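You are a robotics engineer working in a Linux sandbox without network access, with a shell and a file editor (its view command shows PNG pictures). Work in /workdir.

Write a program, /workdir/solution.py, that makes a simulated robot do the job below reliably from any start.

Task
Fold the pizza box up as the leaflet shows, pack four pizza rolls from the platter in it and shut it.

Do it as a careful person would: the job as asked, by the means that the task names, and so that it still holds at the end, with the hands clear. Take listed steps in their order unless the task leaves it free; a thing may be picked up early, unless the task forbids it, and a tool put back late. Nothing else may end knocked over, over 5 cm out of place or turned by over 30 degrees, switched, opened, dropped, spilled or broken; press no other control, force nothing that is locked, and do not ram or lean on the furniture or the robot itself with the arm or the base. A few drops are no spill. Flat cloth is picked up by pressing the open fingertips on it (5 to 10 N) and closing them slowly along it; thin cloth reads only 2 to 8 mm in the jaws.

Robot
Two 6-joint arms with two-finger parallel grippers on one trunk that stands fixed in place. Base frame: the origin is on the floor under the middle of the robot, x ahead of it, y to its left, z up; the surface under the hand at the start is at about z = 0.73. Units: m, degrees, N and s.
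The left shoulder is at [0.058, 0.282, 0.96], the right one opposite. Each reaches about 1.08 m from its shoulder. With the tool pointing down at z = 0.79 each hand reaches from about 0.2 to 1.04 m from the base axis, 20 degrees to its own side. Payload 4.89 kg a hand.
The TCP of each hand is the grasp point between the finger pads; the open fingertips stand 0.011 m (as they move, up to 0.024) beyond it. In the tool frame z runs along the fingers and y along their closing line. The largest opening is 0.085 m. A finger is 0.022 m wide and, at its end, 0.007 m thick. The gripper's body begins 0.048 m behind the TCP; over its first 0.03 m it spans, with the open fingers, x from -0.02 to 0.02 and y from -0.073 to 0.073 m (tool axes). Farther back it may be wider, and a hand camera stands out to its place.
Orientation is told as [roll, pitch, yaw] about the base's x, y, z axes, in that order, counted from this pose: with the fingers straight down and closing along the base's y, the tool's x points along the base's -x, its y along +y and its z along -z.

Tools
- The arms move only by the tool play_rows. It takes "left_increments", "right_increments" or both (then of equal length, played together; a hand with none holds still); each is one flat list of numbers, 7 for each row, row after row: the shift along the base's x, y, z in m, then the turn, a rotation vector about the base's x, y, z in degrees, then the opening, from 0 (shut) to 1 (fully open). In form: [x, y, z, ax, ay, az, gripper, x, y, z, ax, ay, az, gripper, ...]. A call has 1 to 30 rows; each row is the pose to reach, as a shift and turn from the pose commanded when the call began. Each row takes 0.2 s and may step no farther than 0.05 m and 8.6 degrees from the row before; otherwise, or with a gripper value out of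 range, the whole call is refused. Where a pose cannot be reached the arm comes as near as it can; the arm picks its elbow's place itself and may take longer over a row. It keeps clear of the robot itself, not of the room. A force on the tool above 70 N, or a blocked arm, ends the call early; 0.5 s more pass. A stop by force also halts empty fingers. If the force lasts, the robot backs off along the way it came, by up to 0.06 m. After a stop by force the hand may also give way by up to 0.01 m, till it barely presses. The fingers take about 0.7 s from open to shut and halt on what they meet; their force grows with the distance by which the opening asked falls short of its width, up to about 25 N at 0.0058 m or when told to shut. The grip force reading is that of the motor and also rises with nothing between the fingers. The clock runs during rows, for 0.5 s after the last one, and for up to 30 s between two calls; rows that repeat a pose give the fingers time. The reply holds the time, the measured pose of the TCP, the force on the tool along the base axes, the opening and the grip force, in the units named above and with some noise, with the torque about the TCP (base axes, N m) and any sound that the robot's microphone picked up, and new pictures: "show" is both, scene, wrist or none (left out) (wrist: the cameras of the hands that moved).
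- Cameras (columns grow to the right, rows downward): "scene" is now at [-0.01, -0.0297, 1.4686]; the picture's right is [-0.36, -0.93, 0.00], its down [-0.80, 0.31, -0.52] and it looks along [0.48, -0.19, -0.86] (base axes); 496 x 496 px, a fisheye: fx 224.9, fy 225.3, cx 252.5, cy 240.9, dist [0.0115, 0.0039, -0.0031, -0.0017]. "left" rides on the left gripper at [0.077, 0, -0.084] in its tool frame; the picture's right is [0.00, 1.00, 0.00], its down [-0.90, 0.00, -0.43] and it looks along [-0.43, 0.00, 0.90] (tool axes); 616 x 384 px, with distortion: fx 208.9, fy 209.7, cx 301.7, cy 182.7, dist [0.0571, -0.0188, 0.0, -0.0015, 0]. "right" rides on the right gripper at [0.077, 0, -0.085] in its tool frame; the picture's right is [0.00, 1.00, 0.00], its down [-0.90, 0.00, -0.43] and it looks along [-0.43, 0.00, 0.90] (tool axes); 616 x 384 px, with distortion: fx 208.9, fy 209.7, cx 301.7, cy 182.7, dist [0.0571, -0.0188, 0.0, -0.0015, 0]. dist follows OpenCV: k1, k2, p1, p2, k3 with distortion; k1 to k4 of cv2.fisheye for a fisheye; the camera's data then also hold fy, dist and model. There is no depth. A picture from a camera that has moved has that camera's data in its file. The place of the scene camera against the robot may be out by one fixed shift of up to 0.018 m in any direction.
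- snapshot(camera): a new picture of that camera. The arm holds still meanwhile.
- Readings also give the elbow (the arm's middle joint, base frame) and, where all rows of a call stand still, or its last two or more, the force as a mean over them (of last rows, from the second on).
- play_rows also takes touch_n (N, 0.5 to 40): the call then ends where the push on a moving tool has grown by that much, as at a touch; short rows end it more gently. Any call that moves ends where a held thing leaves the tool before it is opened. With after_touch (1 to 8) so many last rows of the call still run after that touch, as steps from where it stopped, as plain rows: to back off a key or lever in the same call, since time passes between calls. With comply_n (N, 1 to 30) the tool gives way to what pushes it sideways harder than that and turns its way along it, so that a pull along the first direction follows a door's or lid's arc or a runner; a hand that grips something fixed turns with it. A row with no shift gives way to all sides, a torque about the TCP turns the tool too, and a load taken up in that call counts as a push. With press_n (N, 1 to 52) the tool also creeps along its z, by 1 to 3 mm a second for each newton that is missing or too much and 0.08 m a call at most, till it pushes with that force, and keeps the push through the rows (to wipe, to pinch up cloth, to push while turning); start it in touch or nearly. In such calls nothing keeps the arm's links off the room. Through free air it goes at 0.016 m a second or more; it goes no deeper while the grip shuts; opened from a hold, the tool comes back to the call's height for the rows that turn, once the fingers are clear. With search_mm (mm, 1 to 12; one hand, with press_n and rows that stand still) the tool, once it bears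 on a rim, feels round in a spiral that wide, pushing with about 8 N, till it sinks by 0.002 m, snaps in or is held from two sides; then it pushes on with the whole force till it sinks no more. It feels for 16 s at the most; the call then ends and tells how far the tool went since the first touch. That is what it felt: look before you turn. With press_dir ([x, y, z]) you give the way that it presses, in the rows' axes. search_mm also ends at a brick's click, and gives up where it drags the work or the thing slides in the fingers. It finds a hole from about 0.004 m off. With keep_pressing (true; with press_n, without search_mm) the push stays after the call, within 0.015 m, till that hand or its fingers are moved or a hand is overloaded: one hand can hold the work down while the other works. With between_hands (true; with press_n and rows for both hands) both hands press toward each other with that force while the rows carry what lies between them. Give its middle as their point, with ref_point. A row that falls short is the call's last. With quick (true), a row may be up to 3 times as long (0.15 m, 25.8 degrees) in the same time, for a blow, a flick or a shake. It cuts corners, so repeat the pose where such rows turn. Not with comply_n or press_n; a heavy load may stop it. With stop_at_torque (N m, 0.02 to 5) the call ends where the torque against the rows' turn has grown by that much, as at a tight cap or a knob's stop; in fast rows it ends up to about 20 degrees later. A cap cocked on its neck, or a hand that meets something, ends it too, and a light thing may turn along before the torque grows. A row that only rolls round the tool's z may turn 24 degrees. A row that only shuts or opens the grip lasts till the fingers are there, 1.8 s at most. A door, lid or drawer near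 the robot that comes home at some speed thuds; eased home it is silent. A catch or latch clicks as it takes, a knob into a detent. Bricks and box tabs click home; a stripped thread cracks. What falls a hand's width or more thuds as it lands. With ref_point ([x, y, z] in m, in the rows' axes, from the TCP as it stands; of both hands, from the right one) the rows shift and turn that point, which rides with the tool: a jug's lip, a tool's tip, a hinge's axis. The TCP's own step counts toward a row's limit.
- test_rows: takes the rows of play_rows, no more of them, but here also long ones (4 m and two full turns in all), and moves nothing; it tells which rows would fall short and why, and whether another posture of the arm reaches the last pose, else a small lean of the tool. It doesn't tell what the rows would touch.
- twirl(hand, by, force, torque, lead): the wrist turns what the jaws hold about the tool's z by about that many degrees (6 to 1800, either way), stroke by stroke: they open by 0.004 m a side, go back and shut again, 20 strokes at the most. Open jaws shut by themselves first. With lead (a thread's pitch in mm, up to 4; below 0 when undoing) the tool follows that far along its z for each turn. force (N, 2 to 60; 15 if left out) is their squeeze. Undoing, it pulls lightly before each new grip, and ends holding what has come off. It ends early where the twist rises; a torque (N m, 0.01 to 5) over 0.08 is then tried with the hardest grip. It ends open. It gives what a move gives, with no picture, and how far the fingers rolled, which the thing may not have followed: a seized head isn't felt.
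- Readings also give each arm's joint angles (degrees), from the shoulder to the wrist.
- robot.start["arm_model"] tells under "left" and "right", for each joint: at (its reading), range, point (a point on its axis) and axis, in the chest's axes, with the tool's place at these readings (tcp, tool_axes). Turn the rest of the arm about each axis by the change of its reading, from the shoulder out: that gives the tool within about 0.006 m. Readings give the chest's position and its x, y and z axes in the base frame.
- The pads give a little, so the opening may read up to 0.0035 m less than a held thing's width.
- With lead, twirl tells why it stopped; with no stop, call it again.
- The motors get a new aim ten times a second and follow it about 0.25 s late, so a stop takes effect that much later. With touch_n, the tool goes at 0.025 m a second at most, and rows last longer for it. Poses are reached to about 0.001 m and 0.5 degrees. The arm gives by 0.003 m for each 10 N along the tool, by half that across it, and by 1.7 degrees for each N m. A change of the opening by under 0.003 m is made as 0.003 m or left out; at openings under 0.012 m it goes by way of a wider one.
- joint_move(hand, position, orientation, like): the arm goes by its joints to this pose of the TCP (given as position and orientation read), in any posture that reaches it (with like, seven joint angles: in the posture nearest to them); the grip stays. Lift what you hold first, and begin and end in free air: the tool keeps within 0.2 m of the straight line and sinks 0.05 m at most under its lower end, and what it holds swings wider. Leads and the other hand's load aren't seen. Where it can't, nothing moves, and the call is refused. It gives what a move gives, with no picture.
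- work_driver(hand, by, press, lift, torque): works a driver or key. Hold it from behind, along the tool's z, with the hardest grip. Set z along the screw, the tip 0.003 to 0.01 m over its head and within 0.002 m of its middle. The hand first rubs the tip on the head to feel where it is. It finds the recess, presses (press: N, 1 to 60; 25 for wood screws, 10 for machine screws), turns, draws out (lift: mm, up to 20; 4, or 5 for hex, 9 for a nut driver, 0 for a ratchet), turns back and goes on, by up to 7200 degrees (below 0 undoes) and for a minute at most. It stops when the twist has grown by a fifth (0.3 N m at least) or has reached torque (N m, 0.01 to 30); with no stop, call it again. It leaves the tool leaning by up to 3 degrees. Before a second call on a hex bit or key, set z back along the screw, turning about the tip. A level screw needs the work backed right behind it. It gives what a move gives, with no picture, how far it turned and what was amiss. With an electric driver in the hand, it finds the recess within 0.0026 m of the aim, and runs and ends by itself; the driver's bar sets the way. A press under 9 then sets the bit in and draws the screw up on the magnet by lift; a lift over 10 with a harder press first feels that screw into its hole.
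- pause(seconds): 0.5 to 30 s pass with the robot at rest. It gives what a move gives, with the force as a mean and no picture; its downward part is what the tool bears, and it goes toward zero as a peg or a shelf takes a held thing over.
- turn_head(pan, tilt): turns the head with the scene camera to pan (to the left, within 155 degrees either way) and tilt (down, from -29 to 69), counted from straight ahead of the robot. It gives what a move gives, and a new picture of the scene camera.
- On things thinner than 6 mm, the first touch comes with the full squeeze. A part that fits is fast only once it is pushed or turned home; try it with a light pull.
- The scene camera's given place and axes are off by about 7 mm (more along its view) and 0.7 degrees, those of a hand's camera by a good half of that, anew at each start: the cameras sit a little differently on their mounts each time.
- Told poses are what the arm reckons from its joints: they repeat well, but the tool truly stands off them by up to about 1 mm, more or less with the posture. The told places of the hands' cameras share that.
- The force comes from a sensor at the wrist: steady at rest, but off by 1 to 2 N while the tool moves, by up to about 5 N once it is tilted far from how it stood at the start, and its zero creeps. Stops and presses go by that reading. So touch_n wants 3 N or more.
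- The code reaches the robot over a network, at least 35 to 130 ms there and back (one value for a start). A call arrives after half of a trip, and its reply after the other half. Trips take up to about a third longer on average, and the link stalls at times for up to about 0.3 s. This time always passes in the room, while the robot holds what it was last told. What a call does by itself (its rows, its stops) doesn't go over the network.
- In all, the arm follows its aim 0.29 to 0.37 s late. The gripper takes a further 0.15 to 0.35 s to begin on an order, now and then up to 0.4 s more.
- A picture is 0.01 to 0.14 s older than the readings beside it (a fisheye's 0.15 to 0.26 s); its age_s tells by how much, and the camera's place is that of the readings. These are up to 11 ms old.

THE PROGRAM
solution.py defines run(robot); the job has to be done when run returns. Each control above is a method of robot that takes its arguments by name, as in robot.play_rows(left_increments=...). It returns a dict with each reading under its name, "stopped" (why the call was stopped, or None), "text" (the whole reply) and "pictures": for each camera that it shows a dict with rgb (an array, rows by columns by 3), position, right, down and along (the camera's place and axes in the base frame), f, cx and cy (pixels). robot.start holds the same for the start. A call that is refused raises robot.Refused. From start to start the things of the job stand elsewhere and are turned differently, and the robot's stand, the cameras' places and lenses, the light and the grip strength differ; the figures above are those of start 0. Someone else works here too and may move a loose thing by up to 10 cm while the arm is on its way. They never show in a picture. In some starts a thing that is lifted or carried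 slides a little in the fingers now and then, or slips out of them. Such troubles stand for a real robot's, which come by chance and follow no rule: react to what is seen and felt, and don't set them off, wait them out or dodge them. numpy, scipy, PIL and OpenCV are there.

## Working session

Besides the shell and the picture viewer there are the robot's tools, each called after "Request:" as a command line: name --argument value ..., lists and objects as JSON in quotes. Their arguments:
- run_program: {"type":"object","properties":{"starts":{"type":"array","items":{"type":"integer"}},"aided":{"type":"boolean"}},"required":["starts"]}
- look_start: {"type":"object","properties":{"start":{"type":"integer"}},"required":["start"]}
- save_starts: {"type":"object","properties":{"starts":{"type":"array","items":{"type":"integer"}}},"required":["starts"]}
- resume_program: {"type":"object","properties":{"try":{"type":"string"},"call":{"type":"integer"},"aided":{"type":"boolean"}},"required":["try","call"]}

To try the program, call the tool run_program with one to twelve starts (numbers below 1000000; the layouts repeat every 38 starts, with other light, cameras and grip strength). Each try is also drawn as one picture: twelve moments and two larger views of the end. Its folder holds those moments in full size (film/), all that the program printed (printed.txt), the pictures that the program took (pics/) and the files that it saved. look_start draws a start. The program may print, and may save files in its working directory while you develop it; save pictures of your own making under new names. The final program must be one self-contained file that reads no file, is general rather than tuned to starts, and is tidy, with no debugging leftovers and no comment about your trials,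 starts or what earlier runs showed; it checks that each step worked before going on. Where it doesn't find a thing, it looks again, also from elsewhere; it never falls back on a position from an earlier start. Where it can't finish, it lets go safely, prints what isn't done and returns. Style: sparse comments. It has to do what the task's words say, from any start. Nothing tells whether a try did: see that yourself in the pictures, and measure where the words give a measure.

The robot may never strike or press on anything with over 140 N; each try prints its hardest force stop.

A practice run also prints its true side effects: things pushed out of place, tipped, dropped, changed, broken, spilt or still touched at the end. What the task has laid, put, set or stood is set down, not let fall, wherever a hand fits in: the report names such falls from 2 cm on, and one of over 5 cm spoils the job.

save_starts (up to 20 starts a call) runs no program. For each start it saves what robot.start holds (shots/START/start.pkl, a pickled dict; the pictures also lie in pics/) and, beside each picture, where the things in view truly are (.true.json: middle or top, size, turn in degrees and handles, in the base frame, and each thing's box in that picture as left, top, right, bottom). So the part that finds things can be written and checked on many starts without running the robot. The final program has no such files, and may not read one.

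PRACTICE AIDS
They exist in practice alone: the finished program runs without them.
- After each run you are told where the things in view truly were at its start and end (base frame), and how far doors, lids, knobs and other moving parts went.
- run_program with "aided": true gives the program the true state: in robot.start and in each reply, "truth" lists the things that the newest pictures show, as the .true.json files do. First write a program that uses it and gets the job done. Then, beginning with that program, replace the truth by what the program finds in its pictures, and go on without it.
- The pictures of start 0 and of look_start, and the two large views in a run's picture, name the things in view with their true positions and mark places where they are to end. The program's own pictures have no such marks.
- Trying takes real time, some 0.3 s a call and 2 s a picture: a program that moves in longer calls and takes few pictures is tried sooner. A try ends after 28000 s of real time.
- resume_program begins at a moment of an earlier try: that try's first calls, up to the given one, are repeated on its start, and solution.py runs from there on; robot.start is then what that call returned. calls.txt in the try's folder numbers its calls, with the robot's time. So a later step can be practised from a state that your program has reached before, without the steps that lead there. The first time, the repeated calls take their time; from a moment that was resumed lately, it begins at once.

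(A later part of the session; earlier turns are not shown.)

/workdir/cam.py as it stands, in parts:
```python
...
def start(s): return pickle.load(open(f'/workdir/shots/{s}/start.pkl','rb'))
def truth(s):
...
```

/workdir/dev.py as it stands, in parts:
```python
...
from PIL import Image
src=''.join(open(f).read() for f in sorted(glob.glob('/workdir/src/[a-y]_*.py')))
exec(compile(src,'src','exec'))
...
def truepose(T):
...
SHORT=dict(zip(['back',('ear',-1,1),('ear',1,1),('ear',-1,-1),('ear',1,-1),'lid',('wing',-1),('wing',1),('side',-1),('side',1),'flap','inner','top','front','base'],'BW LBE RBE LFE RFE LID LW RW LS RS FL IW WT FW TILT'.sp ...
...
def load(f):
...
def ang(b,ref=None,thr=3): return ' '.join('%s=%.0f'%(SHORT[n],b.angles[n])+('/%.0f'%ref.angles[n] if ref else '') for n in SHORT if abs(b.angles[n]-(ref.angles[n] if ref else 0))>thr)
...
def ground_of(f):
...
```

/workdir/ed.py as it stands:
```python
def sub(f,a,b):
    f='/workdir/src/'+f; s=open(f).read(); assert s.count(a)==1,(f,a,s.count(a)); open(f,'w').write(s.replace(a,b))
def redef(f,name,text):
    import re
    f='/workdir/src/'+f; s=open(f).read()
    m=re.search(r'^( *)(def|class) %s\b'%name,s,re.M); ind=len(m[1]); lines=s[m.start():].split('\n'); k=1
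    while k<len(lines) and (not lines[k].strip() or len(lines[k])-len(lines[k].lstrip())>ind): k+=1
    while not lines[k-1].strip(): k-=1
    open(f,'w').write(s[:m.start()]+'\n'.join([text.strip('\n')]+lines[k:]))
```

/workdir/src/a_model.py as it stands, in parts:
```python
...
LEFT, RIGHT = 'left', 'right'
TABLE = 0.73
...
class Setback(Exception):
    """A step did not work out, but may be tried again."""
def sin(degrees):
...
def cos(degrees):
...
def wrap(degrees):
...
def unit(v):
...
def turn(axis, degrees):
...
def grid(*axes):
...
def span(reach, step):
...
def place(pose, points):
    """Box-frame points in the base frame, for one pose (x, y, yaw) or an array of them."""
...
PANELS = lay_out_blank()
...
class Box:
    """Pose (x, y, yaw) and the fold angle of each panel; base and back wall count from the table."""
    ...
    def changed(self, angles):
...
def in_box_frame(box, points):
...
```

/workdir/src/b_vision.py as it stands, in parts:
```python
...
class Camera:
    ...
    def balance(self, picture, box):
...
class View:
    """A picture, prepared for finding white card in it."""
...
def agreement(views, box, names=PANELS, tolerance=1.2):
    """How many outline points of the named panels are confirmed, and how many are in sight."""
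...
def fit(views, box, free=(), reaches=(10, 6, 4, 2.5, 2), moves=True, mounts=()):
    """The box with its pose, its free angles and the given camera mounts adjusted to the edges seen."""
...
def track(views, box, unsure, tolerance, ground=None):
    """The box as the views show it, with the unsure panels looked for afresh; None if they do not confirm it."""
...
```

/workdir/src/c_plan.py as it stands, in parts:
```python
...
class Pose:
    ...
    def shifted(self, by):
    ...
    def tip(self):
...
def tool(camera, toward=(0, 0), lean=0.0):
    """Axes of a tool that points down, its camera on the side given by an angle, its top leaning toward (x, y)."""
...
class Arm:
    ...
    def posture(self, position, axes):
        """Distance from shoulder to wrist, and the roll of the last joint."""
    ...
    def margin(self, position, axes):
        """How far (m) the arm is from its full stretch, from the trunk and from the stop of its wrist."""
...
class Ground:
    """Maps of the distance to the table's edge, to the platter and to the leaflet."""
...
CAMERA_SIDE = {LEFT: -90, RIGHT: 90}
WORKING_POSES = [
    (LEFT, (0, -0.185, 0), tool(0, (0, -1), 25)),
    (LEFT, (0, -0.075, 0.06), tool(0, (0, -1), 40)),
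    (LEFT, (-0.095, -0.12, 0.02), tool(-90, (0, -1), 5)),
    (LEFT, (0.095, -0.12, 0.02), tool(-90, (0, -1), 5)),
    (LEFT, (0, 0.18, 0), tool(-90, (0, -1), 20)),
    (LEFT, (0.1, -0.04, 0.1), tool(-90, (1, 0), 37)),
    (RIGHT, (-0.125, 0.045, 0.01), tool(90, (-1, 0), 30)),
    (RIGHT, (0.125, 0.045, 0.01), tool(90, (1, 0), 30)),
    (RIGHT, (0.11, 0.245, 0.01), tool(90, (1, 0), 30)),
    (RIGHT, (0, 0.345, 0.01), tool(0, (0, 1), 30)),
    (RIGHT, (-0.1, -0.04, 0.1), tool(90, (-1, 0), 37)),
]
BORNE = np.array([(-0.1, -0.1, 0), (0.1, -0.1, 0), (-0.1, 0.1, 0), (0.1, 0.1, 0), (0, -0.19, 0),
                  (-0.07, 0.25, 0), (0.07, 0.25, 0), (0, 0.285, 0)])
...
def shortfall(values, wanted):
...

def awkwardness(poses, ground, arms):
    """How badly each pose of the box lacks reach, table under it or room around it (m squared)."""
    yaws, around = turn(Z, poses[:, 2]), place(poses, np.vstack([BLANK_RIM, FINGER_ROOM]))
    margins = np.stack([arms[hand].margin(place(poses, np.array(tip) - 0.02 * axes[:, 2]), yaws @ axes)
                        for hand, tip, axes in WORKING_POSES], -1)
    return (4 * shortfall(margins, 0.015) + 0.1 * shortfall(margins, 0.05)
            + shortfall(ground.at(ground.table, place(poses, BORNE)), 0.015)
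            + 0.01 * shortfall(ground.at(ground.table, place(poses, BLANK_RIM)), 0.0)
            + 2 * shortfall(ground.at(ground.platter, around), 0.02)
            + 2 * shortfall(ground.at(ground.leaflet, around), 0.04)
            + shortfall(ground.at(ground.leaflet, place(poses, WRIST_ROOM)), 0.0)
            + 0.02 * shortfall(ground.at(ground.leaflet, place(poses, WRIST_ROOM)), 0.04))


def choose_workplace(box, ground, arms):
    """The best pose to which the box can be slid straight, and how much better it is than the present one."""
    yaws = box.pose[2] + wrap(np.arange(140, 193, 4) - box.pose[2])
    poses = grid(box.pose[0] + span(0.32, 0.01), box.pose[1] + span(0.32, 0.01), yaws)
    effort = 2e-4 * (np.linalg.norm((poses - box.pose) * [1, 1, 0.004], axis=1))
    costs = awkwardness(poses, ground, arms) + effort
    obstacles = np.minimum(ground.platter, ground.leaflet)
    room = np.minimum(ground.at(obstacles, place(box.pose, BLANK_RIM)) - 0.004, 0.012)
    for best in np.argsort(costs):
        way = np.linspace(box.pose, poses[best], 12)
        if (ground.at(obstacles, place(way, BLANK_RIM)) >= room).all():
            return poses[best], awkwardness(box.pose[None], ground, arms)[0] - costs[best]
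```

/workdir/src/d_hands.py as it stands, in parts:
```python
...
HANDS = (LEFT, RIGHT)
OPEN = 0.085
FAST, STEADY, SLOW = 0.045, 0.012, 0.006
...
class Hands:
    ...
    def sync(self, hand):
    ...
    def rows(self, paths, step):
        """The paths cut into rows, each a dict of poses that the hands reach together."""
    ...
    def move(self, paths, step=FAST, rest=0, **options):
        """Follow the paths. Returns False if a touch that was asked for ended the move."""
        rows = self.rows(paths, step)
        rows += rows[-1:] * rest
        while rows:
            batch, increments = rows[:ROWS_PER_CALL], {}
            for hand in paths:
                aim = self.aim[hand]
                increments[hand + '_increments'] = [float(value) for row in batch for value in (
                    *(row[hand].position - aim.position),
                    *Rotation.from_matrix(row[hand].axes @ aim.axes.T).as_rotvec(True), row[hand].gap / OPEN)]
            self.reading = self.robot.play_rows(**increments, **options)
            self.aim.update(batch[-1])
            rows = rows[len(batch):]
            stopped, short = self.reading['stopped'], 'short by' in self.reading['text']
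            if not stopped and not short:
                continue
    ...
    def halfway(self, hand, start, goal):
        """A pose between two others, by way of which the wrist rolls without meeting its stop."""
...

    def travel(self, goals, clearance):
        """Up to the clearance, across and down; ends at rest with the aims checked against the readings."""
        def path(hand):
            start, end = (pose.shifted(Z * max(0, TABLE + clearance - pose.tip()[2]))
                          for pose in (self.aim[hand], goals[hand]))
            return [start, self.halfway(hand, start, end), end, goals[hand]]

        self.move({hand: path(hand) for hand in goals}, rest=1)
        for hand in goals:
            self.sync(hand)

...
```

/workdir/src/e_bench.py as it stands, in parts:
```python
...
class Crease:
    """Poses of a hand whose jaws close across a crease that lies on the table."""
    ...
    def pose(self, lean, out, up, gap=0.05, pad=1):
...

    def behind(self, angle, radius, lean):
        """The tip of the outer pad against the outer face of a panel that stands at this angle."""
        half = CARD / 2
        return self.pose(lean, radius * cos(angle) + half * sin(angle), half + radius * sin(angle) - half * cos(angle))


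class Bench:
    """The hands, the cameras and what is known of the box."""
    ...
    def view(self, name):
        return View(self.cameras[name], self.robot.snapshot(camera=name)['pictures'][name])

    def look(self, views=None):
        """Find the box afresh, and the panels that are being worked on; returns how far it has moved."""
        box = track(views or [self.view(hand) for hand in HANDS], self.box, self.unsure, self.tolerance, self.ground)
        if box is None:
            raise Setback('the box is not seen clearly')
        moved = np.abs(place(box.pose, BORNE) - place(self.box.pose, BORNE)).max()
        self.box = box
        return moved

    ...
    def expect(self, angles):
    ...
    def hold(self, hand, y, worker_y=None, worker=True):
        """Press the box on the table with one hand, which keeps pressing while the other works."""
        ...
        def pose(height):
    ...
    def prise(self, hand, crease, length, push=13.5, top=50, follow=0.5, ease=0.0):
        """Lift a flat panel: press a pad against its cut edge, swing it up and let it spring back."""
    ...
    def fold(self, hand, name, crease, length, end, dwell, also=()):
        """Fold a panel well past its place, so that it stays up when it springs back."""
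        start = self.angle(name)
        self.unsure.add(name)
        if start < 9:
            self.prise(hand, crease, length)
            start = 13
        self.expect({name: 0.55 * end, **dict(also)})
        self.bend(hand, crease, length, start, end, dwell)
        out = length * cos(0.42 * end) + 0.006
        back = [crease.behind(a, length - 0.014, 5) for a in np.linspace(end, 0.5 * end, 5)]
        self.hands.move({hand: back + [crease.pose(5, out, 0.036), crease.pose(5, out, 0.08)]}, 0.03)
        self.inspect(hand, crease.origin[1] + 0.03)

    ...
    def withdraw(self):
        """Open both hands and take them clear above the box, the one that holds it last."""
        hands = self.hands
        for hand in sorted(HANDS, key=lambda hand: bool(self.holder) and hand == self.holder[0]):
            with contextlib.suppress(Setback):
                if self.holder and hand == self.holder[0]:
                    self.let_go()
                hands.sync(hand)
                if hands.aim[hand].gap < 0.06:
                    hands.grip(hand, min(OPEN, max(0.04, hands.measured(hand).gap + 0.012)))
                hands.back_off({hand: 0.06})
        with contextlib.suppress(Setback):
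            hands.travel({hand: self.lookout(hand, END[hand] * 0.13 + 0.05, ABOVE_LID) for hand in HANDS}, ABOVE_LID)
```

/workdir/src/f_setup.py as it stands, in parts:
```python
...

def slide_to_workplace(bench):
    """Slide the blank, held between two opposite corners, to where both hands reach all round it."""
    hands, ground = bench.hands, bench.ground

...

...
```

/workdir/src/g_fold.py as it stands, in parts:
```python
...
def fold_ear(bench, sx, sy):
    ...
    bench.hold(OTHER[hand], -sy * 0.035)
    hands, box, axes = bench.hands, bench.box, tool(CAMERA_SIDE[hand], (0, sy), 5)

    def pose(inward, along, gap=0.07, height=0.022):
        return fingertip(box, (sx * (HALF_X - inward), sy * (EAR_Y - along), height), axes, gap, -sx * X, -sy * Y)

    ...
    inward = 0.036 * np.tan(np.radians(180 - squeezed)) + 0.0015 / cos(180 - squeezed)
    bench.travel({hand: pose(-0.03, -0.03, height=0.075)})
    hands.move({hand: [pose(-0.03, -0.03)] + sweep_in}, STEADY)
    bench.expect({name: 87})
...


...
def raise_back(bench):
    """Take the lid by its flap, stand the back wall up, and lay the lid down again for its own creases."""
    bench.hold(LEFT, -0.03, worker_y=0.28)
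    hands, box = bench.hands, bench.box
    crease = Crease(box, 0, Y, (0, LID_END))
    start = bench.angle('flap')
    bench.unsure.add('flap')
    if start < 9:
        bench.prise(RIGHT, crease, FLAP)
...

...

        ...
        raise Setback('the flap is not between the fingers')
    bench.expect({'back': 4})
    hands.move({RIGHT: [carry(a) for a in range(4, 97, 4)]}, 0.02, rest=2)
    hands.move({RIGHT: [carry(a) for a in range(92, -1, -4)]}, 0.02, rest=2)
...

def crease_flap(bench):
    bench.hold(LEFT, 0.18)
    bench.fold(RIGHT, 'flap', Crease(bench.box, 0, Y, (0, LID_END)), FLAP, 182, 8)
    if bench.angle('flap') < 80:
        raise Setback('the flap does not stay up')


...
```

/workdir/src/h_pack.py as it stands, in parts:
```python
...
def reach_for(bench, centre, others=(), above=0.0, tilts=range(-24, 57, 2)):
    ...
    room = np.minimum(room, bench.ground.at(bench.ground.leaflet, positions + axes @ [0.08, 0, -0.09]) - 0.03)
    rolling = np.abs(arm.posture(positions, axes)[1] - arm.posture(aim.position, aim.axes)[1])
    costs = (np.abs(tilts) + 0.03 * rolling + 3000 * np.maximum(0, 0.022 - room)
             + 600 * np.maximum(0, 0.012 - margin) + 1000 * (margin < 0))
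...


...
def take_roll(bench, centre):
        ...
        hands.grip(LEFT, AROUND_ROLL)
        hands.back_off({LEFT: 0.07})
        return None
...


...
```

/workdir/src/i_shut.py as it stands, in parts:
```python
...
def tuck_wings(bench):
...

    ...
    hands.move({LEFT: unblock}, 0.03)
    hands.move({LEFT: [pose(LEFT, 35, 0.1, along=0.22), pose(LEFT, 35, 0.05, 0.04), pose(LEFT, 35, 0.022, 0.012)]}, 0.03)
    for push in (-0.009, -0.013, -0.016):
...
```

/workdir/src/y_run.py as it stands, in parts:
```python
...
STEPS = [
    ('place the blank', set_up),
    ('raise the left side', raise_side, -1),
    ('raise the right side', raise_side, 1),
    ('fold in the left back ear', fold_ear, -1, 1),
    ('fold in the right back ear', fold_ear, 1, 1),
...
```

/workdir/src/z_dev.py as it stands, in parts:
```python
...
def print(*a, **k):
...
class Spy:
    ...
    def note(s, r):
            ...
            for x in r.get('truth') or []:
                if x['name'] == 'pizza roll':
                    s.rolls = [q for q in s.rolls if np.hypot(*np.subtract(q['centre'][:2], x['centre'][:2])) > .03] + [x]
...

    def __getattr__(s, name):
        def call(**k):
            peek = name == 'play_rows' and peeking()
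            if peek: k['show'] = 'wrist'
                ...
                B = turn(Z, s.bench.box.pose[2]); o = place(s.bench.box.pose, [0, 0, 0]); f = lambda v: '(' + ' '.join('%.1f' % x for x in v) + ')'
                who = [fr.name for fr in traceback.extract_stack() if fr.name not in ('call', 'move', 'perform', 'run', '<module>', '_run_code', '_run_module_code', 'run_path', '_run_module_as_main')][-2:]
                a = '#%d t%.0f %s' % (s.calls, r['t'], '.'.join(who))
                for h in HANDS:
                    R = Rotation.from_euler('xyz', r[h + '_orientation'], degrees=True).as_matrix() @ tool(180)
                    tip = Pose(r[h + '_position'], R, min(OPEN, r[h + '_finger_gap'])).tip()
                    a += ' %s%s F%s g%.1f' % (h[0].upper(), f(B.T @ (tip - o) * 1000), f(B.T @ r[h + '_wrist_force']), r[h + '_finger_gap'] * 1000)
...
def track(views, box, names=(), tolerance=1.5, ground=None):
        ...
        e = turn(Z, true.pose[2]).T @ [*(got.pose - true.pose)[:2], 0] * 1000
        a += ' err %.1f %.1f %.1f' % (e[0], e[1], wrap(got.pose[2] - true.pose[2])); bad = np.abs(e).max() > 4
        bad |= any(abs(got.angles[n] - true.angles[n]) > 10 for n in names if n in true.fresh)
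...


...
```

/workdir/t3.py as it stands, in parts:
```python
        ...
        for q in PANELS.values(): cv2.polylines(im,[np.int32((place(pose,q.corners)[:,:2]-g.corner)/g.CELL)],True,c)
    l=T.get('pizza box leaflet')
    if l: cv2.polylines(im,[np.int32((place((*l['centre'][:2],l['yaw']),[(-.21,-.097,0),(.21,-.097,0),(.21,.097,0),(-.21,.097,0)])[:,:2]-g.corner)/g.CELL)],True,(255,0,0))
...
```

```bash
cd /workdir && cat > ev.py <<'E'
# ev.py RUN[_startN][/NNN]...: offline check of track() on saved looks; prints only the poor ones unless V=1
from dev import *
import sys,time,os
n_all=0
for pat in sys.argv[1:]:
  r,_,n=pat.partition('/')
  for f in sorted(glob.glob('runs/%s*/look%s.pkl'%(r,n or '*'))):
    d=load(f); t=d['true']; p=d['prior']; names=set(d['names'])
    if d['who'] in ('survey','slide_to_workplace'): continue
    if t and d['fresh']: t=t.changed({n:p.angles[n] for n in PANELS if n not in d['fresh']+['base']})
    try: G=ground_of(f)
    except Exception: G=ground_of('runs/042_start0/x')
    t0=time.time(); g=track(d['views'],p,names,2.0,G); a='%s/%s %s %s'%(f.split('/')[1],f[-7:-4],d['who'],[SHORT[n] for n in names]); n_all+=1
    if g is None: print(a,'LOST'); continue
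    bad=False
    if t:
        e=turn(Z,t.pose[2]).T@[*(g.pose-t.pose)[:2],0]*1000; a+=' err %.1f %.1f %.1f '%(e[0],e[1],wrap(g.pose[2]-t.pose[2]))
        bad=np.abs(e).max()>3 or any(abs(g.angles[n]-t.angles[n])>8 for n in d['fresh'] or [])
    if bad or os.environ.get('V'): print(a,'%d/%d'%agreement(d['views'],g,tolerance=2),ang(g,t,4),'%.1fs'%(time.time()-t0))
print(n_all,'looks')
E
python3 ev.py 048 042 044
cat > dry.py <<'E'
# dry.py starts...: kinematic dry run of all steps; prints rows with little margin and the least arm-arm distance
import glob, sys, pickle, traceback, numpy as np, cam
src=''.join(open(f).read() for f in sorted(glob.glob('/workdir/src/[a-y]_*.py'))).replace('raise Setback(','WARN(')
def WARN(*a): pass
exec(compile(src,'src','exec'))
from dev import truepose
np.set_printoptions(precision=3,suppress=True,linewidth=200)
def links(arm,p,axes):
    along=axes[:,2]; c=p-arm.hand*along-arm.base; r=max(np.hypot(*c[:2]),abs(arm.offset)); h=np.arctan2(c[1],c[0])+np.arcsin(arm.offset/r)
    ahead=np.array([np.cos(h),np.sin(h),0]); n=np.cross(Z,ahead); link=unit(np.cross(along,n)); w2=c-arm.wrist*link; s=-np.sign(arm.offset)
    w1=w2-s*n*.127; u,v=w2@ahead,w2[2]; d=min(np.hypot(u,v),.8169); a=np.arctan2(v,u)+np.arccos((.425**2+d*d-.392**2)/(2*.425*d))
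    e=.425*(np.cos(a)*ahead+np.sin(a)*Z)
    P=[x+arm.base for x in (s*n*.138,e+s*n*.138,e+s*n*.007,w1,w2,c,c+along*.1,c+along*.19,c+along*(arm.hand+.015))]
    caps=[(P[0],P[1],.055,'upper'),(P[2],P[3],.042,'fore'),(P[3],P[4],.042,'w1'),(P[4],P[5],.042,'w2'),(P[5],P[6],.042,'w3'),(P[6],P[7],.04,'body'),(P[7],P[8],.012,'fing')]
    caps.append((p+axes@[.03,0,-.11],p+axes@[.08,0,-.09],.02,'cam'))
    return caps
T9=np.linspace(0,1,9)[:,None]
def apart(A,B):
    pa=np.array([a+(b-a)*T9 for a,b,_,_ in A]); pb=np.array([a+(b-a)*T9 for a,b,_,_ in B])
    d=np.linalg.norm(pa[:,None,:,None]-pb[None,:,None],axis=-1).min((2,3))-np.array([x[2] for x in A])[:,None]-[x[2] for x in B]
    i,j=np.unravel_index(d.argmin(),d.shape); return d[i,j],A[i][3]+'-'+B[j][3]
class Fake:
    def __init__(s,n):
        s.start=cam.start(n); s.r=dict(s.start,stopped=None,text=''); s.rows=[]; s.step=0; s.t=0
        s.p={h:(np.array(s.start[h+'_position']),tool(180)) for h in HANDS}
    def pause(s,seconds): s.t+=seconds; return s.r
    def play_rows(s,**k):
        s.r=dict(s.r); p0=dict(s.p); who='.'.join([f.name for f in traceback.extract_stack() if f.name not in('move','play_rows','<module>','dry','<dictcomp>')][-3:])
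        inc={h:np.reshape(k[h+'_increments'],(-1,7)) for h in HANDS if h+'_increments' in k}
        for i in range(len(next(iter(inc.values())))):
            for h,a in inc.items():
                s.p[h]=p0[h][0]+a[i,:3],Rotation.from_rotvec(a[i,3:6],degrees=True).as_matrix()@p0[h][1]
                s.r[h+'_position']=s.p[h][0].tolist(); s.r[h+'_orientation']=Rotation.from_matrix(s.p[h][1]@tool(180).T).as_euler('xyz',degrees=True).tolist()
                s.r[h+'_finger_gap']=a[i,6]*OPEN+.002
            s.rows.append((s.step,who,list(inc),dict(s.p))); s.t+=.2
        s.t+=.6
        return s.r
def dry(n,verbose=True):
    global find_rolls,fit,agreement,put_roll,take_roll
    R=Fake(n); b=Bench(R); T=cam.truth(n); st=R.start; tp=truepose(T); b.box=Box(tp)
    for k,p in st['pictures'].items(): b.cameras[k].balance(p,b.box)
    V={k:View(b.cameras[k],p) for k,p in st['pictures'].items()}
    b.box=fit([V['left'],V['right']],b.box,mounts=[V['left'].mount,V['right'].mount]); b.ground=Ground(V.values(),b.box)
    rolls=[np.array(t['centre'][:2]) for t in T.values() if t['name']=='pizza roll']; rolls=[r for i,r in enumerate(rolls) if all(np.linalg.norm(r-q)>.02 for q in rolls[:i])]
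    b.look=lambda *a:0; b.view=lambda *a:None
    keep=find_rolls,fit,agreement,put_roll,take_roll,globals()['track'],globals()['Ground']
    find_rolls=lambda v,m,reach=.24:np.reshape([r for r in rolls if np.abs(r-m[:2]).max()<reach],(-1,2)); fit=lambda v,box,**k:box; agreement=lambda *a:(1,1)
    globals()['track']=lambda v,box,*a:box; globals()['Ground']=lambda *a:b.ground
    def put_roll(bench,goal):
        a=bench.hands.aim[LEFT].tip()[:2]; i=np.argmin([np.linalg.norm(r-a) for r in rolls]); keep[3](bench,goal); rolls[i]=rolls[i]+goal.tip()[:2]-a
    for R.step,(title,f,*a) in enumerate(STEPS): f(b,*a); b.unsure.clear()
    R.step=17; b.withdraw()
    find_rolls,fit,agreement,put_roll,take_roll,globals()['track'],globals()['Ground']=keep
    bad={}; near={}; leaf={}; L=T.get('pizza box leaflet')
    for step,who,moving,p in R.rows:
        C={h:links(b.hands.arms[h],*p[h]) for h in HANDS}
        for h in moving:
            m=float(b.hands.arms[h].margin(*p[h]))
            if m<min(0.003,bad.get((step,who,h),(9,))[0]):
                st_,roll=b.hands.arms[h].posture(*p[h]); kind='far' if st_>.79 else 'roll' if abs(roll)>165 else 'near'
                bad[step,who,h]=m,kind,np.int32(1000*np.r_[in_box_frame(b.box,p[h][0][:2]),p[h][0][2]-TABLE])
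            if L:
                for a_,b_,r,nm in C[h][1:]:
                    q=(a_+(b_-a_)*T9-L['centre'])@turn(Z,L['yaw']); q[:,2]+=L['centre'][2]-TABLE
                    d=np.linalg.norm(np.c_[np.maximum(0,abs(q[:,0])-.21),np.maximum(0,(abs(q[:,1])-.0965*(1-np.clip(q[:,2]/.265,0,1)))*.94),np.maximum(0,q[:,2]-.265)],axis=1).min()-r
                    if d<leaf.get(step,(.02,))[0]: leaf[step]=d,h[0]+nm
        d=apart(C[LEFT],C[RIGHT])
        if d[0]<near.get(step,(NEAR,))[0]: near[step]=*d,who.split('.')[-1]
    print(n,b.box.pose,'t%.0f'%R.t,len(rolls),'| arms',*['%d:%.0f %s %s'%(k,v[0]*1000,*v[1:]) for k,v in near.items()],'| leaf',*['%d:%.0f %s'%(k,v[0]*1000,v[1]) for k,v in leaf.items()])
    if verbose:
        for k,v in bad.items(): print('    ',*k,'%.0f'%(v[0]*1000),*v[1:])
    return R,b
import os
NEAR=float(os.environ.get('NEAR',.015))
if __name__=='__main__':
    for n in map(int,sys.argv[1:]): dry(n)
E
time NEAR=.04 python3 dry.py 0 2 22 5
```

```text
048_start5/103 inspect ['RFE'] err 1.4 0.1 0.3  129/135 RFE=99/89 0.2s
048_start5/119 raise_front ['FW'] err 2.2 0.9 0.5  105/127 LFE=92/88 IW=19/2 FW=42/48 0.4s
042_start0/082 fold ['RBE', 'RFE', 'RS'] err -0.4 -1.2 0.1  127/129 RBE=3/-11 RS=82/86 0.5s
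042_start0/189 fold ['FL'] err 1.3 0.9 0.2  109/119 FL=92/103 0.2s
044_start0/247 raise_lid ['BW'] err 1.3 -0.5 0.3  93/104 FL=104/95 0.9s
101 looks
0 [  0.6    -0.077 152.   ] t534 4 | arms 1:30 body-body bend 2:31 body-body bend 10:34 body-body bend 11:24 body-body bend 12:25 body-body bend 13:35 w3-fing raise_lid | leaf
2 [  0.653  -0.114 148.   ] t535 4 | arms 1:30 body-body bend 2:31 body-body bend 10:34 body-body bend 11:24 body-body bend 12:26 body-body bend 13:35 w3-fing raise_lid | leaf
     5 fold_ear.travel.travel left -28 far [-151 -130  135]
     5 fold_ear left -20 far [-151 -130   79]
22 [   0.436    0.128 -172.   ] t542 4 | arms 1:30 body-body bend 2:31 body-body bend 10:34 body-body bend 11:24 body-body bend 12:26 body-body bend 13:35 w3-fing raise_lid | leaf
     6 fold_ear.travel.travel left -33 near [ 151 -130  135]
     6 fold_ear left -33 near [ 151 -130   79]
     14 pack_rolls.take_roll.travel left -26 roll [ -57 -244  137]
     14 pack_rolls.put_roll.put_roll left -23 roll [ -35 -171   87]
     15 tuck_wings left -1 near [176 -23 228]
5 [   0.461    0.109 -176.   ] t536 4 | arms 1:30 body-body bend 2:31 body-body bend 10:34 body-body bend 11:24 body-body bend 12:25 body-body bend 13:35 w3-fing raise_lid | leaf
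     6 fold_ear.travel.travel left -1 near [ 151 -130  135]
     6 fold_ear left -1 near [ 151 -130   79]
real	0m12.463s
user	0m12.135s
sys	0m1.399s
```

```bash
cd /workdir && python3 - <<'E'
from ed import *
sub('d_hands.py','''    def travel(self, goals, clearance):''','''    def within_reach(self, hand, pose):
        """The pose, drawn toward the arm's base as far as the arm needs."""
        arm = self.arms[hand]
        shifts = np.arange(0, 0.3, 0.005)[:, None] * unit((arm.base - pose.position) * [1, 1, 0])
        return pose.shifted(shifts[np.argmax(arm.posture(pose.position + shifts, pose.axes)[0] < arm.length - 0.008)])

    def travel(self, goals, clearance):''')
sub('d_hands.py','''            return [start, self.halfway(hand, start, end), end, goals[hand]]''',
'''            return [self.within_reach(hand, pose) for pose in (start, self.halfway(hand, start, end), end)] + [goals[hand]]''')
redef('d_hands.py','back_off','''
    def back_off(self, hand, distance):
        """Draw a hand back along its fingers."""
        self.sync(hand)
        aim = self.aim[hand]
        self.move({hand: [self.within_reach(hand, aim.shifted(-distance * aim.axes[:, 2]))]}, 0.02, rest=1)
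''')
sub('e_bench.py','hands.back_off({hand: 0.06})','hands.back_off(hand, 0.06)')
s=open('src/h_pack.py').read().replace('hands.back_off({LEFT: 0.07})','hands.back_off(LEFT, 0.07)'); open('src/h_pack.py','w').write(s)
sub('e_bench.py','''    def behind(self, angle''','''    def abreast(self, y):
        """The same crease, worked on as near to this y as it runs."""
        return Crease(self.box, self.camera, self.outward, (self.origin[0], y if self.outward[0] else self.origin[1]))

    def behind(self, angle''')
sub('e_bench.py','''            self.prise(hand, crease, length)
            start = 13''','''            # nearly in line with the holding hand, or the push would turn the box
            self.prise(hand, crease.abreast(self.holder[1] + 0.035), length)
            start = 13''')
sub('g_fold.py','''    hands, box, axes = bench.hands, bench.box, tool(CAMERA_SIDE[hand], (0, sy), 5)

    def pose(inward, along, gap=0.07, height=0.022):
''','''    hands, box = bench.hands, bench.box

    def pose(inward, along, gap=0.07, height=0.022):
        axes = turn(Y, sx * np.interp(inward, [-0.03, 0.02], [-9, 0])) @ tool(CAMERA_SIDE[hand], (0, sy), 5)
''')
sub('g_fold.py','''    bench.travel({hand: pose(-0.03, -0.03, height=0.075)})
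    hands.move({hand: [pose(-0.03, -0.03)] + sweep_in}, STEADY)''','''    bench.travel({hand: pose(-0.034, -0.03, height=0.075)})
    hands.move({hand: [pose(-0.034, -0.03)] + sweep_in}, STEADY)''')
sub('g_fold.py','''    bench.hold(LEFT, -0.03, worker_y=0.28)
    hands, box = bench.hands, bench.box
    crease''','''    bench.hold(LEFT, 0.18)
    hands, box = bench.hands, bench.box
    crease''')
sub('g_fold.py','''    bench.expect({'back': 4})
''','''    bench.expect({'flap': 90})
    bench.hold(LEFT, -0.03, worker=False)
    bench.expect({'back': 4})
''')
E
(NEAR=.02 python3 dry.py $(seq 0 18) > tmp/d1.txt &  NEAR=.02 python3 dry.py $(seq 19 37) > tmp/d2.txt; wait); cat tmp/d1.txt tmp/d2.txt | cut -c1-160
```

```text
0 [  0.6    -0.077 152.   ] t542 4 | arms | leaf
1 [  0.522   0.081 164.   ] t548 4 | arms | leaf
2 [  0.653  -0.114 148.   ] t544 4 | arms | leaf
3 [  0.641  -0.101 148.   ] t542 4 | arms | leaf
4 [  0.645  -0.107 148.   ] t591 4 | arms | leaf
     14 pack_rolls.take_roll left 2 far [-239 -303   33]
     14 pack_rolls.take_roll.grip left 2 far [-239 -303   33]
     14 pack_rolls.put_roll.put_roll left -2 roll [-147 -301   69]
     14 put_roll.put_roll.grip left -2 roll [-147 -301   33]
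     14 put_roll.put_roll.back_off left -2 roll [-138 -297   47]
     14 pack_rolls.free_spots.travel left -0 roll [-112 -283  135]
5 [   0.461    0.109 -176.   ] t544 4 | arms | leaf
6 [  0.628  -0.067 152.   ] t558 4 | arms | leaf
7 [  0.646  -0.094 148.   ] t543 4 | arms | leaf
8 [  0.633  -0.108 152.   ] t539 4 | arms | leaf 11:9 rw2
9 [  0.621  -0.063 152.   ] t560 4 | arms | leaf
10 [  0.647  -0.11  148.   ] t545 4 | arms | leaf
11 [  0.585  -0.209 188.   ] t539 4 | arms 11:8 w3-w1 prise 15:-89 w1-upper tuck_wings | leaf
     2 raise_side.fold.bend right 3 near [133  45  36]
12 [   0.49     0.091 -188.   ] t546 4 | arms | leaf
13 [  0.618  -0.143 180.   ] t538 4 | arms 15:-53 w2-upper tuck_wings | leaf
14 [  0.616  -0.035 152.   ] t542 4 | arms | leaf
15 [  0.593  -0.02  156.   ] t539 4 | arms | leaf
16 [  0.629  -0.139 144.   ] t557 4 | arms | leaf
17 [  0.603  -0.046 156.   ] t534 4 | arms | leaf
18 [  0.649  -0.11  148.   ] t612 4 | arms | leaf
     14 pack_rolls.put_roll.put_roll left -0 roll [-157 -230   69]
     14 put_roll.put_roll.grip left -0 roll [-157 -230   33]
     14 put_roll.put_roll.back_off left -0 roll [-149 -226   47]
     14 pack_rolls.free_spots.travel left 1 roll [-122 -214  135]
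     14 pack_rolls.take_roll left 0 far [-270 -274   30]
     14 pack_rolls.take_roll.grip left 0 far [-270 -274   30]
19 [  0.642  -0.1   148.   ] t540 4 | arms | leaf
20 [  0.627  -0.072 152.   ] t560 4 | arms | leaf
21 [  0.627  -0.157 144.   ] t537 4 | arms | leaf
22 [   0.436    0.128 -172.   ] t551 4 | arms | leaf
     6 fold_ear.travel.travel left -7 near [ 152 -130  135]
     6 fold_ear left -8 near [ 134 -140   40]
     14 pack_rolls.take_roll.travel left -26 roll [ -57 -244  137]
     14 pack_rolls.put_roll.put_roll left -23 roll [ -35 -171   87]
     15 tuck_wings left -1 near [176 -23 228]
23 [  0.633  -0.172 144.   ] t541 4 | arms | leaf
     5 fold_ear.travel.travel left -10 far [-152 -130   95]
     5 fold_ear left -9 far [-152 -130   84]
24 [  0.459   0.114 184.   ] t547 4 | arms | leaf
25 [  0.616  -0.078 152.   ] t535 4 | arms | leaf
26 [  0.629  -0.137 148.   ] t579 4 | arms | leaf
27 [  0.652  -0.115 148.   ] t561 4 | arms | leaf
28 [  0.643  -0.106 148.   ] t579 4 | arms | leaf
29 [  0.658  -0.118 145.606] t528 4 | arms | leaf
30 [  0.604  -0.038 156.   ] t538 4 | arms | leaf
31 [  0.663  -0.162 152.   ] t595 4 | arms | leaf
     5 fold_ear.travel.travel left -7 far [-152 -130   95]
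     5 fold_ear left -6 far [-152 -130   84]
32 [  0.558   0.138 152.   ] t550 4 | arms 2:7 w1-w2 prise | leaf
     15 tuck_wings left -26 near [176 -23 228]
33 [   0.569    0.208 -220.   ] t542 4 | arms 2:-4 w1-w2 prise 12:5 w1-w2 prise | leaf
     14 pack_rolls.put_roll.put_roll left -4 roll [ 32 -29 103]
     14 put_roll.put_roll.grip left -4 roll [ 32 -29  33]
     14 put_roll.put_roll.back_off left -4 roll [ 32 -29  51]
     14 pack_rolls.free_spots.travel left -4 roll [ 32 -29 138]
     15 tuck_wings left -75 near [176 -23 228]
34 [   0.53     0.103 -196.   ] t545 4 | arms | leaf
35 [  0.632  -0.129 148.   ] t590 4 | arms | leaf
36 [  0.642  -0.026 147.662] t527 4 | arms 2:18 w1-w2 prise | leaf
37 [  0.651  -0.116 148.   ] t581 4 | arms | leaf
```

```bash
cd /workdir && cat > t5.py <<'E'
import dry; from dry import *
R,b=dry(0,False); B=turn(Z,b.box.pose[2]); o=place(b.box.pose,[0,0,0])
rows=[(s,w,{h:(B.T@(p[h][0]-o),B.T@p[h][1]) for h in HANDS}) for s,w,m,p in R.rows if s not in(0,14,17)]
# rows that matter for arm-arm distance at a few extreme poses
def dist(pose,rows):
    Bq=turn(Z,pose[2]); return np.array([apart(*[links(b.hands.arms[h],place(pose,p[h][0]),Bq@p[h][1]) for h in HANDS])[0] for s,w,p in rows])
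keep=set()
for pose in ((.6,-.2,188),(.57,.2,140),(.6,-.1,150),(.47,.1,180),(.5,-.1,170),(.65,0,140)):
    d=dist(pose,rows[::2]); S=np.array([r[0] for r in rows[::2]])
    for s in set(S):
        i=np.where(S==s,d,9).argmin()
        if d[i]<.04: keep.add(2*i)
K=[rows[i] for i in sorted(keep)]; print(len(K))
P={h:np.array([p[h][0] for s,w,p in rows]) for h in HANDS}; A={h:np.array([p[h][1] for s,w,p in rows]) for h in HANDS}
low={h:P[h][:,2]<.1 for h in HANDS}
for x in (.45,.5,.55,.6,.65):
    print('x',x,'      ',*['%7d'%a for a in range(136,201,8)])
    for y in np.arange(-.2,.21,.05):
        print('  y %.2f    '%y,*['%3d/%3d'%(max(-99,1000*dist((x,y,a),K).min()),max(-99,1000*min(b.hands.arms[h].margin(place((x,y,a),P[h]),turn(Z,a)@A[h])[low[h]|(np.array([r[0] for r in rows])==15)].min() for h in HANDS))) for a in range(136,201,8)])
E
python3 t5.py
```

```text
0 [  0.6    -0.077 152.   ] t542 4 | arms | leaf
11
x 0.45            136     144     152     160     168     176     184     192     200
  y -0.20      24/-99  24/-99  -6/-99 -48/-99 -79/-99 -92/-99 -78/-99 -78/-99 -40/-99
  y -0.15      24/-99  24/-99  24/-99  -7/-99 -50/-99 -69/-99 -73/-99 -91/-99 -75/-87
  y -0.10      20/-99  24/-99  24/-99  24/-99  -7/-99 -41/-99 -53/-99 -77/-99 -78/-58
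  y -0.05      14/-99  24/-99  24/-99  24/-58  24/-90  -1/-99 -30/-99 -55/-86 -69/-53
  y -0.00       8/-99  18/-99  24/-99  24/-68  24/-44  24/-67  -2/-73 -22/-63 -55/-37
  y 0.05       3/-99  11/-99  21/-99  24/-70  24/ -6  24/-23  24/-35  -6/-32 -38/-35
  y 0.10      -1/-99   4/-99  13/-99  24/-62  24/ -2  24/ 16  24/  5  17/  3 -26/-32
  y 0.15      -3/-99   0/-99   6/-92  14/-53  24/-26  24/  0  24/ -1  24/-10 -21/-20
  y 0.20      -4/-99  -3/-99   0/-99   6/-98  15/-66  24/-42  24/-21  24/-31 -15/-53
x 0.5            136     144     152     160     168     176     184     192     200
  y -0.20      24/-99  24/-99   1/-99 -39/-99 -58/-99 -68/-99 -92/-86 -80/-69 -36/-71
  y -0.15      22/-99  24/-97  24/-94   0/-99 -31/-99 -50/-99 -73/-90 -70/-50 -69/-47
  y -0.10      16/-99  24/-99  24/-56  24/-82   5/-99 -26/-99 -51/-82 -63/-49 -87/-16
  y -0.05      11/-99  22/-99  24/-75  24/-39  24/-63   2/-72 -18/-63 -51/-39 -71/ -4
  y -0.00       6/-99  15/-99  24/-82  24/-18  24/-22  24/-37  -1/-36 -33/-20 -59/  9
  y 0.05       1/-99   9/-99  19/-79  24/-20  24/ 21  24/  2  23/ -3 -16/  6 -60/  7
  y 0.10      -1/-96   3/-95  12/-64  22/-14  24/ 42  24/ 43  24/ 17  -5/ -4 -60/-22
  y 0.15      -3/-99   0/-97   5/-70  14/-33  24/  4  24/ 16  24/-10   5/-34 -38/-54
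  y 0.20      -4/-99  -3/-99   0/-99   7/-78  16/-38  24/-12  24/-41  24/-66 -21/-87
x 0.55            136     144     152     160     168     176     184     192     200
  y -0.20      24/-94  24/-73  19/-99 -15/-99 -38/-99 -63/-74 -70/-36 -83/-26 -41/-24
  y -0.15      19/-99  24/-56  24/-65  16/-84 -17/-86 -39/-70 -59/-40 -89/  0 -73/ -4
  y -0.10      14/-99  24/-77  24/-25  24/-51  12/-61 -13/-55 -47/-33 -71/  0 -87/ 22
  y -0.05       9/-99  19/-89  24/-26  24/-12  24/-30   6/-32 -24/-18 -53/  8 -91/ 19
  y -0.00       4/-99  13/-88  24/-33  24/ 28  24/  6  24/ -1  -7/  4 -49/  8 -80/ -5
  y 0.05       0/-99   8/-76  17/-30  24/ 29  24/ 46  24/ 26   7/  3 -42/-16 -80/-32
  y 0.10      -2/-66   3/-54  11/-17  21/ 33  24/ 29  24/  2  24/-22 -41/-43 -75/-61
  y 0.15      -3/-67   0/-61   5/-40  14/ -9  24/  5  24/-24  24/-50  -5/-72 -54/-91
  y 0.20      -4/-85  -3/-89   0/-75   7/-49  17/-21  24/-52  24/-79  16/-99 -27/-99
x 0.6            136     144     152     160     168     176     184     192     200
  y -0.20      21/-54  24/-38  24/-59   0/-63 -25/-51 -56/-24 -83/ 12 -92/ 13 -57/-27
  y -0.15      16/-77  24/-12  24/-29  24/-42  -6/-39 -39/-21 -64/  9 -78/ 26 -81/  0
  y -0.10      12/-90  22/-30  24/  5  24/-14  17/-19 -14/ -8 -54/ 15 -91/  8 -85/  0
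  y -0.05       7/-91  17/-39  24/ 22  24/ 19  24/  8   0/ 11 -39/  3 -77/-11 -69/-22
  y -0.00       3/-80  12/-39  22/ 16  24/ 55  24/ 27  21/  3 -30/-16 -91/-33 -75/-46
  y 0.05       0/-59   7/-29  16/ 19  24/ 37  24/  8  24/-17 -22/-39 -60/-57 -78/-72
  y 0.10      -2/-30   2/-10  10/ 29  20/ 17  24/-12  24/-40  11/-63 -40/-84 -67/-99
  y 0.15      -3/-22   0/-20   5/ -5  14/ -5  24/-36  24/-65  24/-90 -15/-99 -42/-99
  y 0.20      -4/-37  -3/-43   0/-35   7/-30  17/-62  24/-91  24/-99  14/-99 -12/-99
x 0.65            136     144     152     160     168     176     184     192     200
  y -0.20      18/-60  24/-39  24/-17   7/-15 -21/ -1 -64/ -1 -87/-10 -91/-18 -65/-57
  y -0.15      14/-30  24/-11  24/ 10  24/  1  -8/  8 -50/  5 -86/ -8 -57/-19 -77/-46
  y -0.10      10/-40  20/ 15  24/ 36  24/ 26  12/ 12 -34/ -7 -76/-23 -73/-36 -58/-44
  y -0.05       6/-41  15/ 10  24/ 51  24/ 23  24/ -1 -21/-23 -80/-41 -76/-55 -72/-65
  y -0.00       2/-33  10/ 10  21/ 38  24/  9  24/-17  -3/-40 -45/-60 -84/-76 -75/-89
  y 0.05       0/-15   6/ 18  15/ 23  24/ -7  24/-35  22/-60 -23/-82 -63/-99 -57/-99
  y 0.10      -2/  9   2/ 34   9/  5  20/-27  24/-56  24/-82   1/-99 -37/-99 -36/-99
  y 0.15      -4/ 24  -1/ 16   5/-16  13/-48  24/-79  24/-99  24/-99  -7/-99 -14/-99
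  y 0.20      -4/ 11  -3/ -7   0/-41   8/-72  18/-99  24/-99  24/-99  24/-99  16/-99
```

```bash
cd /workdir && python3 - <<'E'
from ed import *
sub('i_shut.py','''[pose(LEFT, 35, 0.1, along=0.22), pose(LEFT, 35, 0.05, 0.04), pose(LEFT, 35, 0.022, 0.012)]''','''[pose(LEFT, 35, 0.03, 0.04, along=0.25), pose(LEFT, 35, 0.026, 0.03), pose(LEFT, 35, 0.022, 0.012)]''')
E
cat > t6.py <<'E'
import dry; from dry import *
R,b=dry(0,False); B=turn(Z,b.box.pose[2]); o=place(b.box.pose,[0,0,0])
rows=[(s,w,h,B.T@(p[h][0]-o),B.T@p[h][1]) for s,w,m,p in R.rows for h in m if s not in(0,14,17)]
rows=[r for r in rows if 'travel' not in r[1]]
poses=grid(np.arange(.42,.72,.02),np.arange(-.25,.25,.02),np.arange(-14,15,7.)); poses[:,2]+=160+110*poses[:,1]
yaws=turn(Z,poses[:,2]); arms=b.hands.arms
M=np.stack([arms[h].margin(place(poses,p),yaws@a) for s,w,h,p,a in rows],1)
W=np.stack([arms[h].margin(place(poses,np.array(tip)-.02*ax[:,2]),yaws@ax) for h,tip,ax in WORKING_POSES],1)
ok=W.min(1)>-.01; import collections
c=collections.defaultdict(list)
for i in np.flatnonzero(ok&(M.min(1)<np.minimum(.02,W.min(1)-.003))): c[M[i].argmin()].append(W[i].min()-M[i].min())
for k,v in sorted(c.items()):
    s,w,h,p,a=rows[k]; print(s,w,h,(p+.02*a[:,2]),'z',a[:,2].round(2),'x',a[:,0].round(2),len(v),'%.0f'%(max(v)*1000))
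print(ok.sum(),(M.min(1)>0).sum(),np.bincount(W[ok].argmin(1),minlength=len(WORKING_POSES)))
E
python3 t6.py
```

```text
0 [  0.6    -0.077 152.   ] t542 4 | arms | leaf
5 fold_ear left [-0.156 -0.129  0.065] z [-0.16  0.09 -0.98] x [-0.01 -1.   -0.09] 31 24
6 fold_ear left [ 0.137 -0.139  0.021] z [ 0.11  0.09 -0.99] x [ 0.01 -1.   -0.09] 4 22
9 raise_back.bend right [0.    0.343 0.02 ] z [ 0.   -0.54 -0.84] x [ 1.  0. -0.] 32 6
12 crease_wing.fold.bend right [0.11  0.245 0.02 ] z [-0.54 -0.   -0.84] x [ 0.  1. -0.] 61 8
309 339 [  0   0  12   1   0  24   0   0  79  65 128]
```

```bash
cd /workdir && python3 - <<'E'
from ed import *
import re
s=open('src/c_plan.py').read()
a=s.index('WORKING_POSES = ['); b=s.index('BORNE =')
s=s[:a]+'''WORKING_POSES = [
    (LEFT, (0, -0.185, 0), tool(0, (0, -1), 25)),
    (LEFT, (0, -0.075, 0.06), tool(0, (0, -1), 40)),
    (LEFT, (-0.156, -0.13, 0.065), tool(-90, (1, 0), 9)),
    (LEFT, (0.137, -0.14, 0.02), tool(-90, (-1, 0), 6)),
    (LEFT, (0.1, -0.04, 0.1), tool(-90, (1, 0), 37)),
    (RIGHT, (-0.125, 0.045, 0.02), tool(90, (-1, 0), 33)),
    (RIGHT, (0.125, 0.045, 0.02), tool(90, (1, 0), 33)),
    (RIGHT, (0.11, 0.245, 0.02), tool(90, (1, 0), 33)),
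    (RIGHT, (0, 0.345, 0.02), tool(0, (0, 1), 33)),
    (RIGHT, (-0.1, -0.04, 0.1), tool(90, (-1, 0), 37)),
]
YAW_PLAY = 12
'''+s[b:]
open('src/c_plan.py','w').write(s)
sub('c_plan.py','''def awkwardness(''','''def easy_yaw(poses):
    """The turn of the box at which the two arms keep best clear of each other."""
    return 160 + 110 * poses[:, 1]


def awkwardness(''')
sub('c_plan.py','''    return (4 * shortfall(margins, 0.015) + 0.1 * shortfall(margins, 0.05)
''','''    askew = np.abs(wrap(poses[:, 2] - easy_yaw(poses)))[:, None]
    return (8 * shortfall(margins, 0.012) + 0.1 * shortfall(margins, 0.05) + 2e-5 * shortfall(YAW_PLAY, askew)
''')
sub('c_plan.py','''    yaws = box.pose[2] + wrap(np.arange(140, 193, 4) - box.pose[2])
    poses = grid(box.pose[0] + span(0.32, 0.01), box.pose[1] + span(0.32, 0.01), yaws)
''','''    poses = grid(np.arange(0.4, 0.75, 0.01), box.pose[1] + span(0.32, 0.01), span(YAW_PLAY, 3))
    poses[:, 2] = box.pose[2] + wrap(poses[:, 2] + easy_yaw(poses) - box.pose[2])
''')
sub('h_pack.py','''    rolling = np.abs(arm.posture(positions, axes)[1] - arm.posture(aim.position, aim.axes)[1])
    costs = (np.abs(tilts) + 0.03 * rolling + 3000''','''    wrist = arm.posture(positions, axes)[1]
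    rolling = np.abs(wrist - arm.posture(aim.position, aim.axes)[1]) + 30 * np.maximum(0, np.abs(wrist) - 145)
    costs = (np.abs(tilts) + 0.03 * rolling + 3000''')
E
(NEAR=.015 python3 dry.py $(seq 0 18) > tmp/d1.txt &  NEAR=.015 python3 dry.py $(seq 19 37) > tmp/d2.txt; wait); cat tmp/d1.txt tmp/d2.txt | cut -c1-160; python3 t3.py 11 13 22 32 33 23 31 8 | cut -c1-220
```

```text
0 [  0.6    -0.077 151.515] t542 4 | arms | leaf
1 [  0.52    0.081 165.943] t548 4 | arms | leaf
2 [  0.65   -0.114 147.492] t544 4 | arms | leaf
3 [  0.63   -0.081 151.097] t539 4 | arms | leaf
4 [  0.63   -0.077 151.532] t599 4 | arms | leaf
     14 pack_rolls.take_roll left 1 far [-285 -364   31]
     14 pack_rolls.take_roll.grip left 1 far [-285 -364   31]
5 [   0.47     0.109 -178.982] t544 4 | arms | leaf
6 [  0.63   -0.067 149.683] t558 4 | arms | leaf
7 [  0.64   -0.094 149.652] t543 4 | arms | leaf
8 [  0.63   -0.098 149.182] t537 4 | arms | leaf
9 [  0.63   -0.083 150.875] t558 4 | arms | leaf
10 [  0.64   -0.09  150.134] t544 4 | arms | leaf
11 [  0.61   -0.189 142.158] t538 4 | arms | leaf
     5 fold_ear.travel.travel left -7 far [-152 -130   95]
     5 fold_ear left -5 far [-152 -130   84]
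     9 raise_back.prise right 2 near [  0 354  60]
     9 raise_back.bend right -0 near [  0 354  36]
     10 bend.travel.travel right 2 near [  0 340 137]
     10 crease_flap.fold.bend right 2 near [  0 340  91]
     12 crease_wing.fold.bend right -18 near [121 245  36]
12 [   0.5      0.091 -190.012] t546 4 | arms | leaf
13 [  0.61   -0.173 143.987] t549 4 | arms | leaf
     12 crease_wing.fold.bend right -13 near [121 245  36]
14 [  0.61   -0.035 153.169] t542 4 | arms | leaf
15 [  0.61  -0.05 154.48] t539 4 | arms | leaf
16 [  0.63   -0.129 145.831] t556 4 | arms | leaf
17 [  0.6    -0.046 154.994] t534 4 | arms | leaf
18 [  0.64   -0.11  147.912] t621 4 | arms | leaf
     14 pack_rolls.take_roll left 1 far [-276 -282   29]
     14 pack_rolls.take_roll.grip left 1 far [-276 -282   29]
19 [  0.63   -0.09  150.141] t539 4 | arms | leaf
20 [  0.63   -0.072 152.055] t560 4 | arms | leaf
21 [  0.63   -0.157 145.754] t537 4 | arms | leaf
22 [   0.44     0.128 -173.873] t551 4 | arms | leaf
     6 fold_ear.travel.travel left -2 near [ 152 -130  135]
     6 fold_ear left -3 near [ 134 -140   40]
     14 pack_rolls.take_roll.travel left -29 roll [ -47 -246  137]
     14 pack_rolls.put_roll.put_roll left -27 roll [ -29 -173   85]
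23 [  0.63   -0.162 145.212] t540 4 | arms | leaf
     5 fold_ear.travel.travel left 2 far [-152 -130   95]
     5 fold_ear left 3 far [-152 -130   84]
24 [  0.46    0.114 184.509] t547 4 | arms | leaf
25 [  0.62   -0.078 151.466] t534 4 | arms | leaf
26 [  0.63   -0.137 147.963] t590 4 | arms | leaf
27 [  0.64   -0.115 147.336] t563 4 | arms | leaf
     14 pack_rolls.take_roll left 1 far [-197 -410   34]
     14 pack_rolls.take_roll.grip left 1 far [-197 -410   34]
28 [  0.64   -0.096 149.492] t590 4 | arms | leaf
29 [  0.65   -0.108 148.103] t536 4 | arms | leaf
30 [  0.61   -0.028 153.915] t538 4 | arms | leaf
31 [  0.66   -0.152 155.245] t602 4 | arms | leaf
     14 pack_rolls.take_roll left 1 far [-256 -287   31]
     14 pack_rolls.take_roll.grip left 1 far [-256 -287   31]
32 [  0.54    0.128 162.047] t548 4 | arms | leaf
33 [   0.54     0.128 -197.878] t546 4 | arms | leaf
34 [   0.54     0.103 -197.68 ] t545 4 | arms | leaf
35 [  0.64   -0.119 149.926] t589 4 | arms | leaf
36 [  0.642  -0.026 147.662] t527 4 | arms | leaf
37 [  0.64   -0.106 148.301] t592 4 | arms | leaf
{'base': array([0.06  , 0.4201, 0.96  ]), 'offset': np.float64(0.13399531999999997), 'wrist': np.float64(0.10001102439231387), 'hand': np.float64(0.24210979000000002), 'length': np.float64(0.8169271284692043)} (np.float6
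{'base': array([ 0.06  , -0.4199,  0.96  ]), 'offset': np.float64(-0.13395731), 'wrist': np.float64(0.10007249871967823), 'hand': np.float64(0.24206913000000005), 'length': np.float64(0.8169611199338203)} (np.float64(0.5
11 [  0.685  -0.249 142.426] [  0.61   -0.189 142.158] gain 310.6 cost 114.5 [ 99 104  -5 223 258 175 180 -17   0 112] [255  62 287  90 146 199 139 157] 70 0.3 0.6
13 [  0.628  -0.303 122.708] [  0.62   -0.183 142.887] gain 586.7 cost 85.9 [ 97 102  -7 221 258 162 188  -8  10  99] [255  59 276  80 146 262 125 199] 13 0.2 0.4
22 [   0.556    0.328 -178.907] [   0.44     0.128 -173.873] gain 770.3 cost 39.0 [ 53  62 208   9   8  66  49  23 141  12] [221  30 195  55 114  44  24 -10] 47 0.2 0.4
32 [  0.418   0.348 180.055] [  0.54    0.128 162.047] gain 713.4 cost 35.6 [276 263 228 142   7  75 136  89  44   6] [329 217 145 145 340  10  60   5] -10 0.3 0.4
33 [   0.549    0.278 -168.498] [   0.54     0.128 -197.878] gain 695.2 cost 41.8 [275 262 228 141   7  75 136  89  45   5] [334 170 145 110 295  10  49 -10] 45 0.2 0.4
23 [  0.673  -0.212 117.615] [  0.63   -0.162 145.212] gain 631.3 cost 49.8 [109 114   2 231 258 141 200   5  29  80] [196  -5 231  35  83 227  90 167] 20 0.2 0.4
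31 [ 0.673 -0.242 95.869] [  0.66   -0.152 155.245] gain 986.3 cost 33.3 [138 137   7 235 279  75 183  12 137  22] [181  -6 255  73  52 273 157 214] 13 0.2 0.4
8 [  0.623  -0.118 119.811] [  0.63   -0.098 149.182] gain 454.1 cost 5.9 [154 159  47 230 215 119 230  36  39  55] [245  50 283  94 127 231 157 180] 24 0.2 0.4
```

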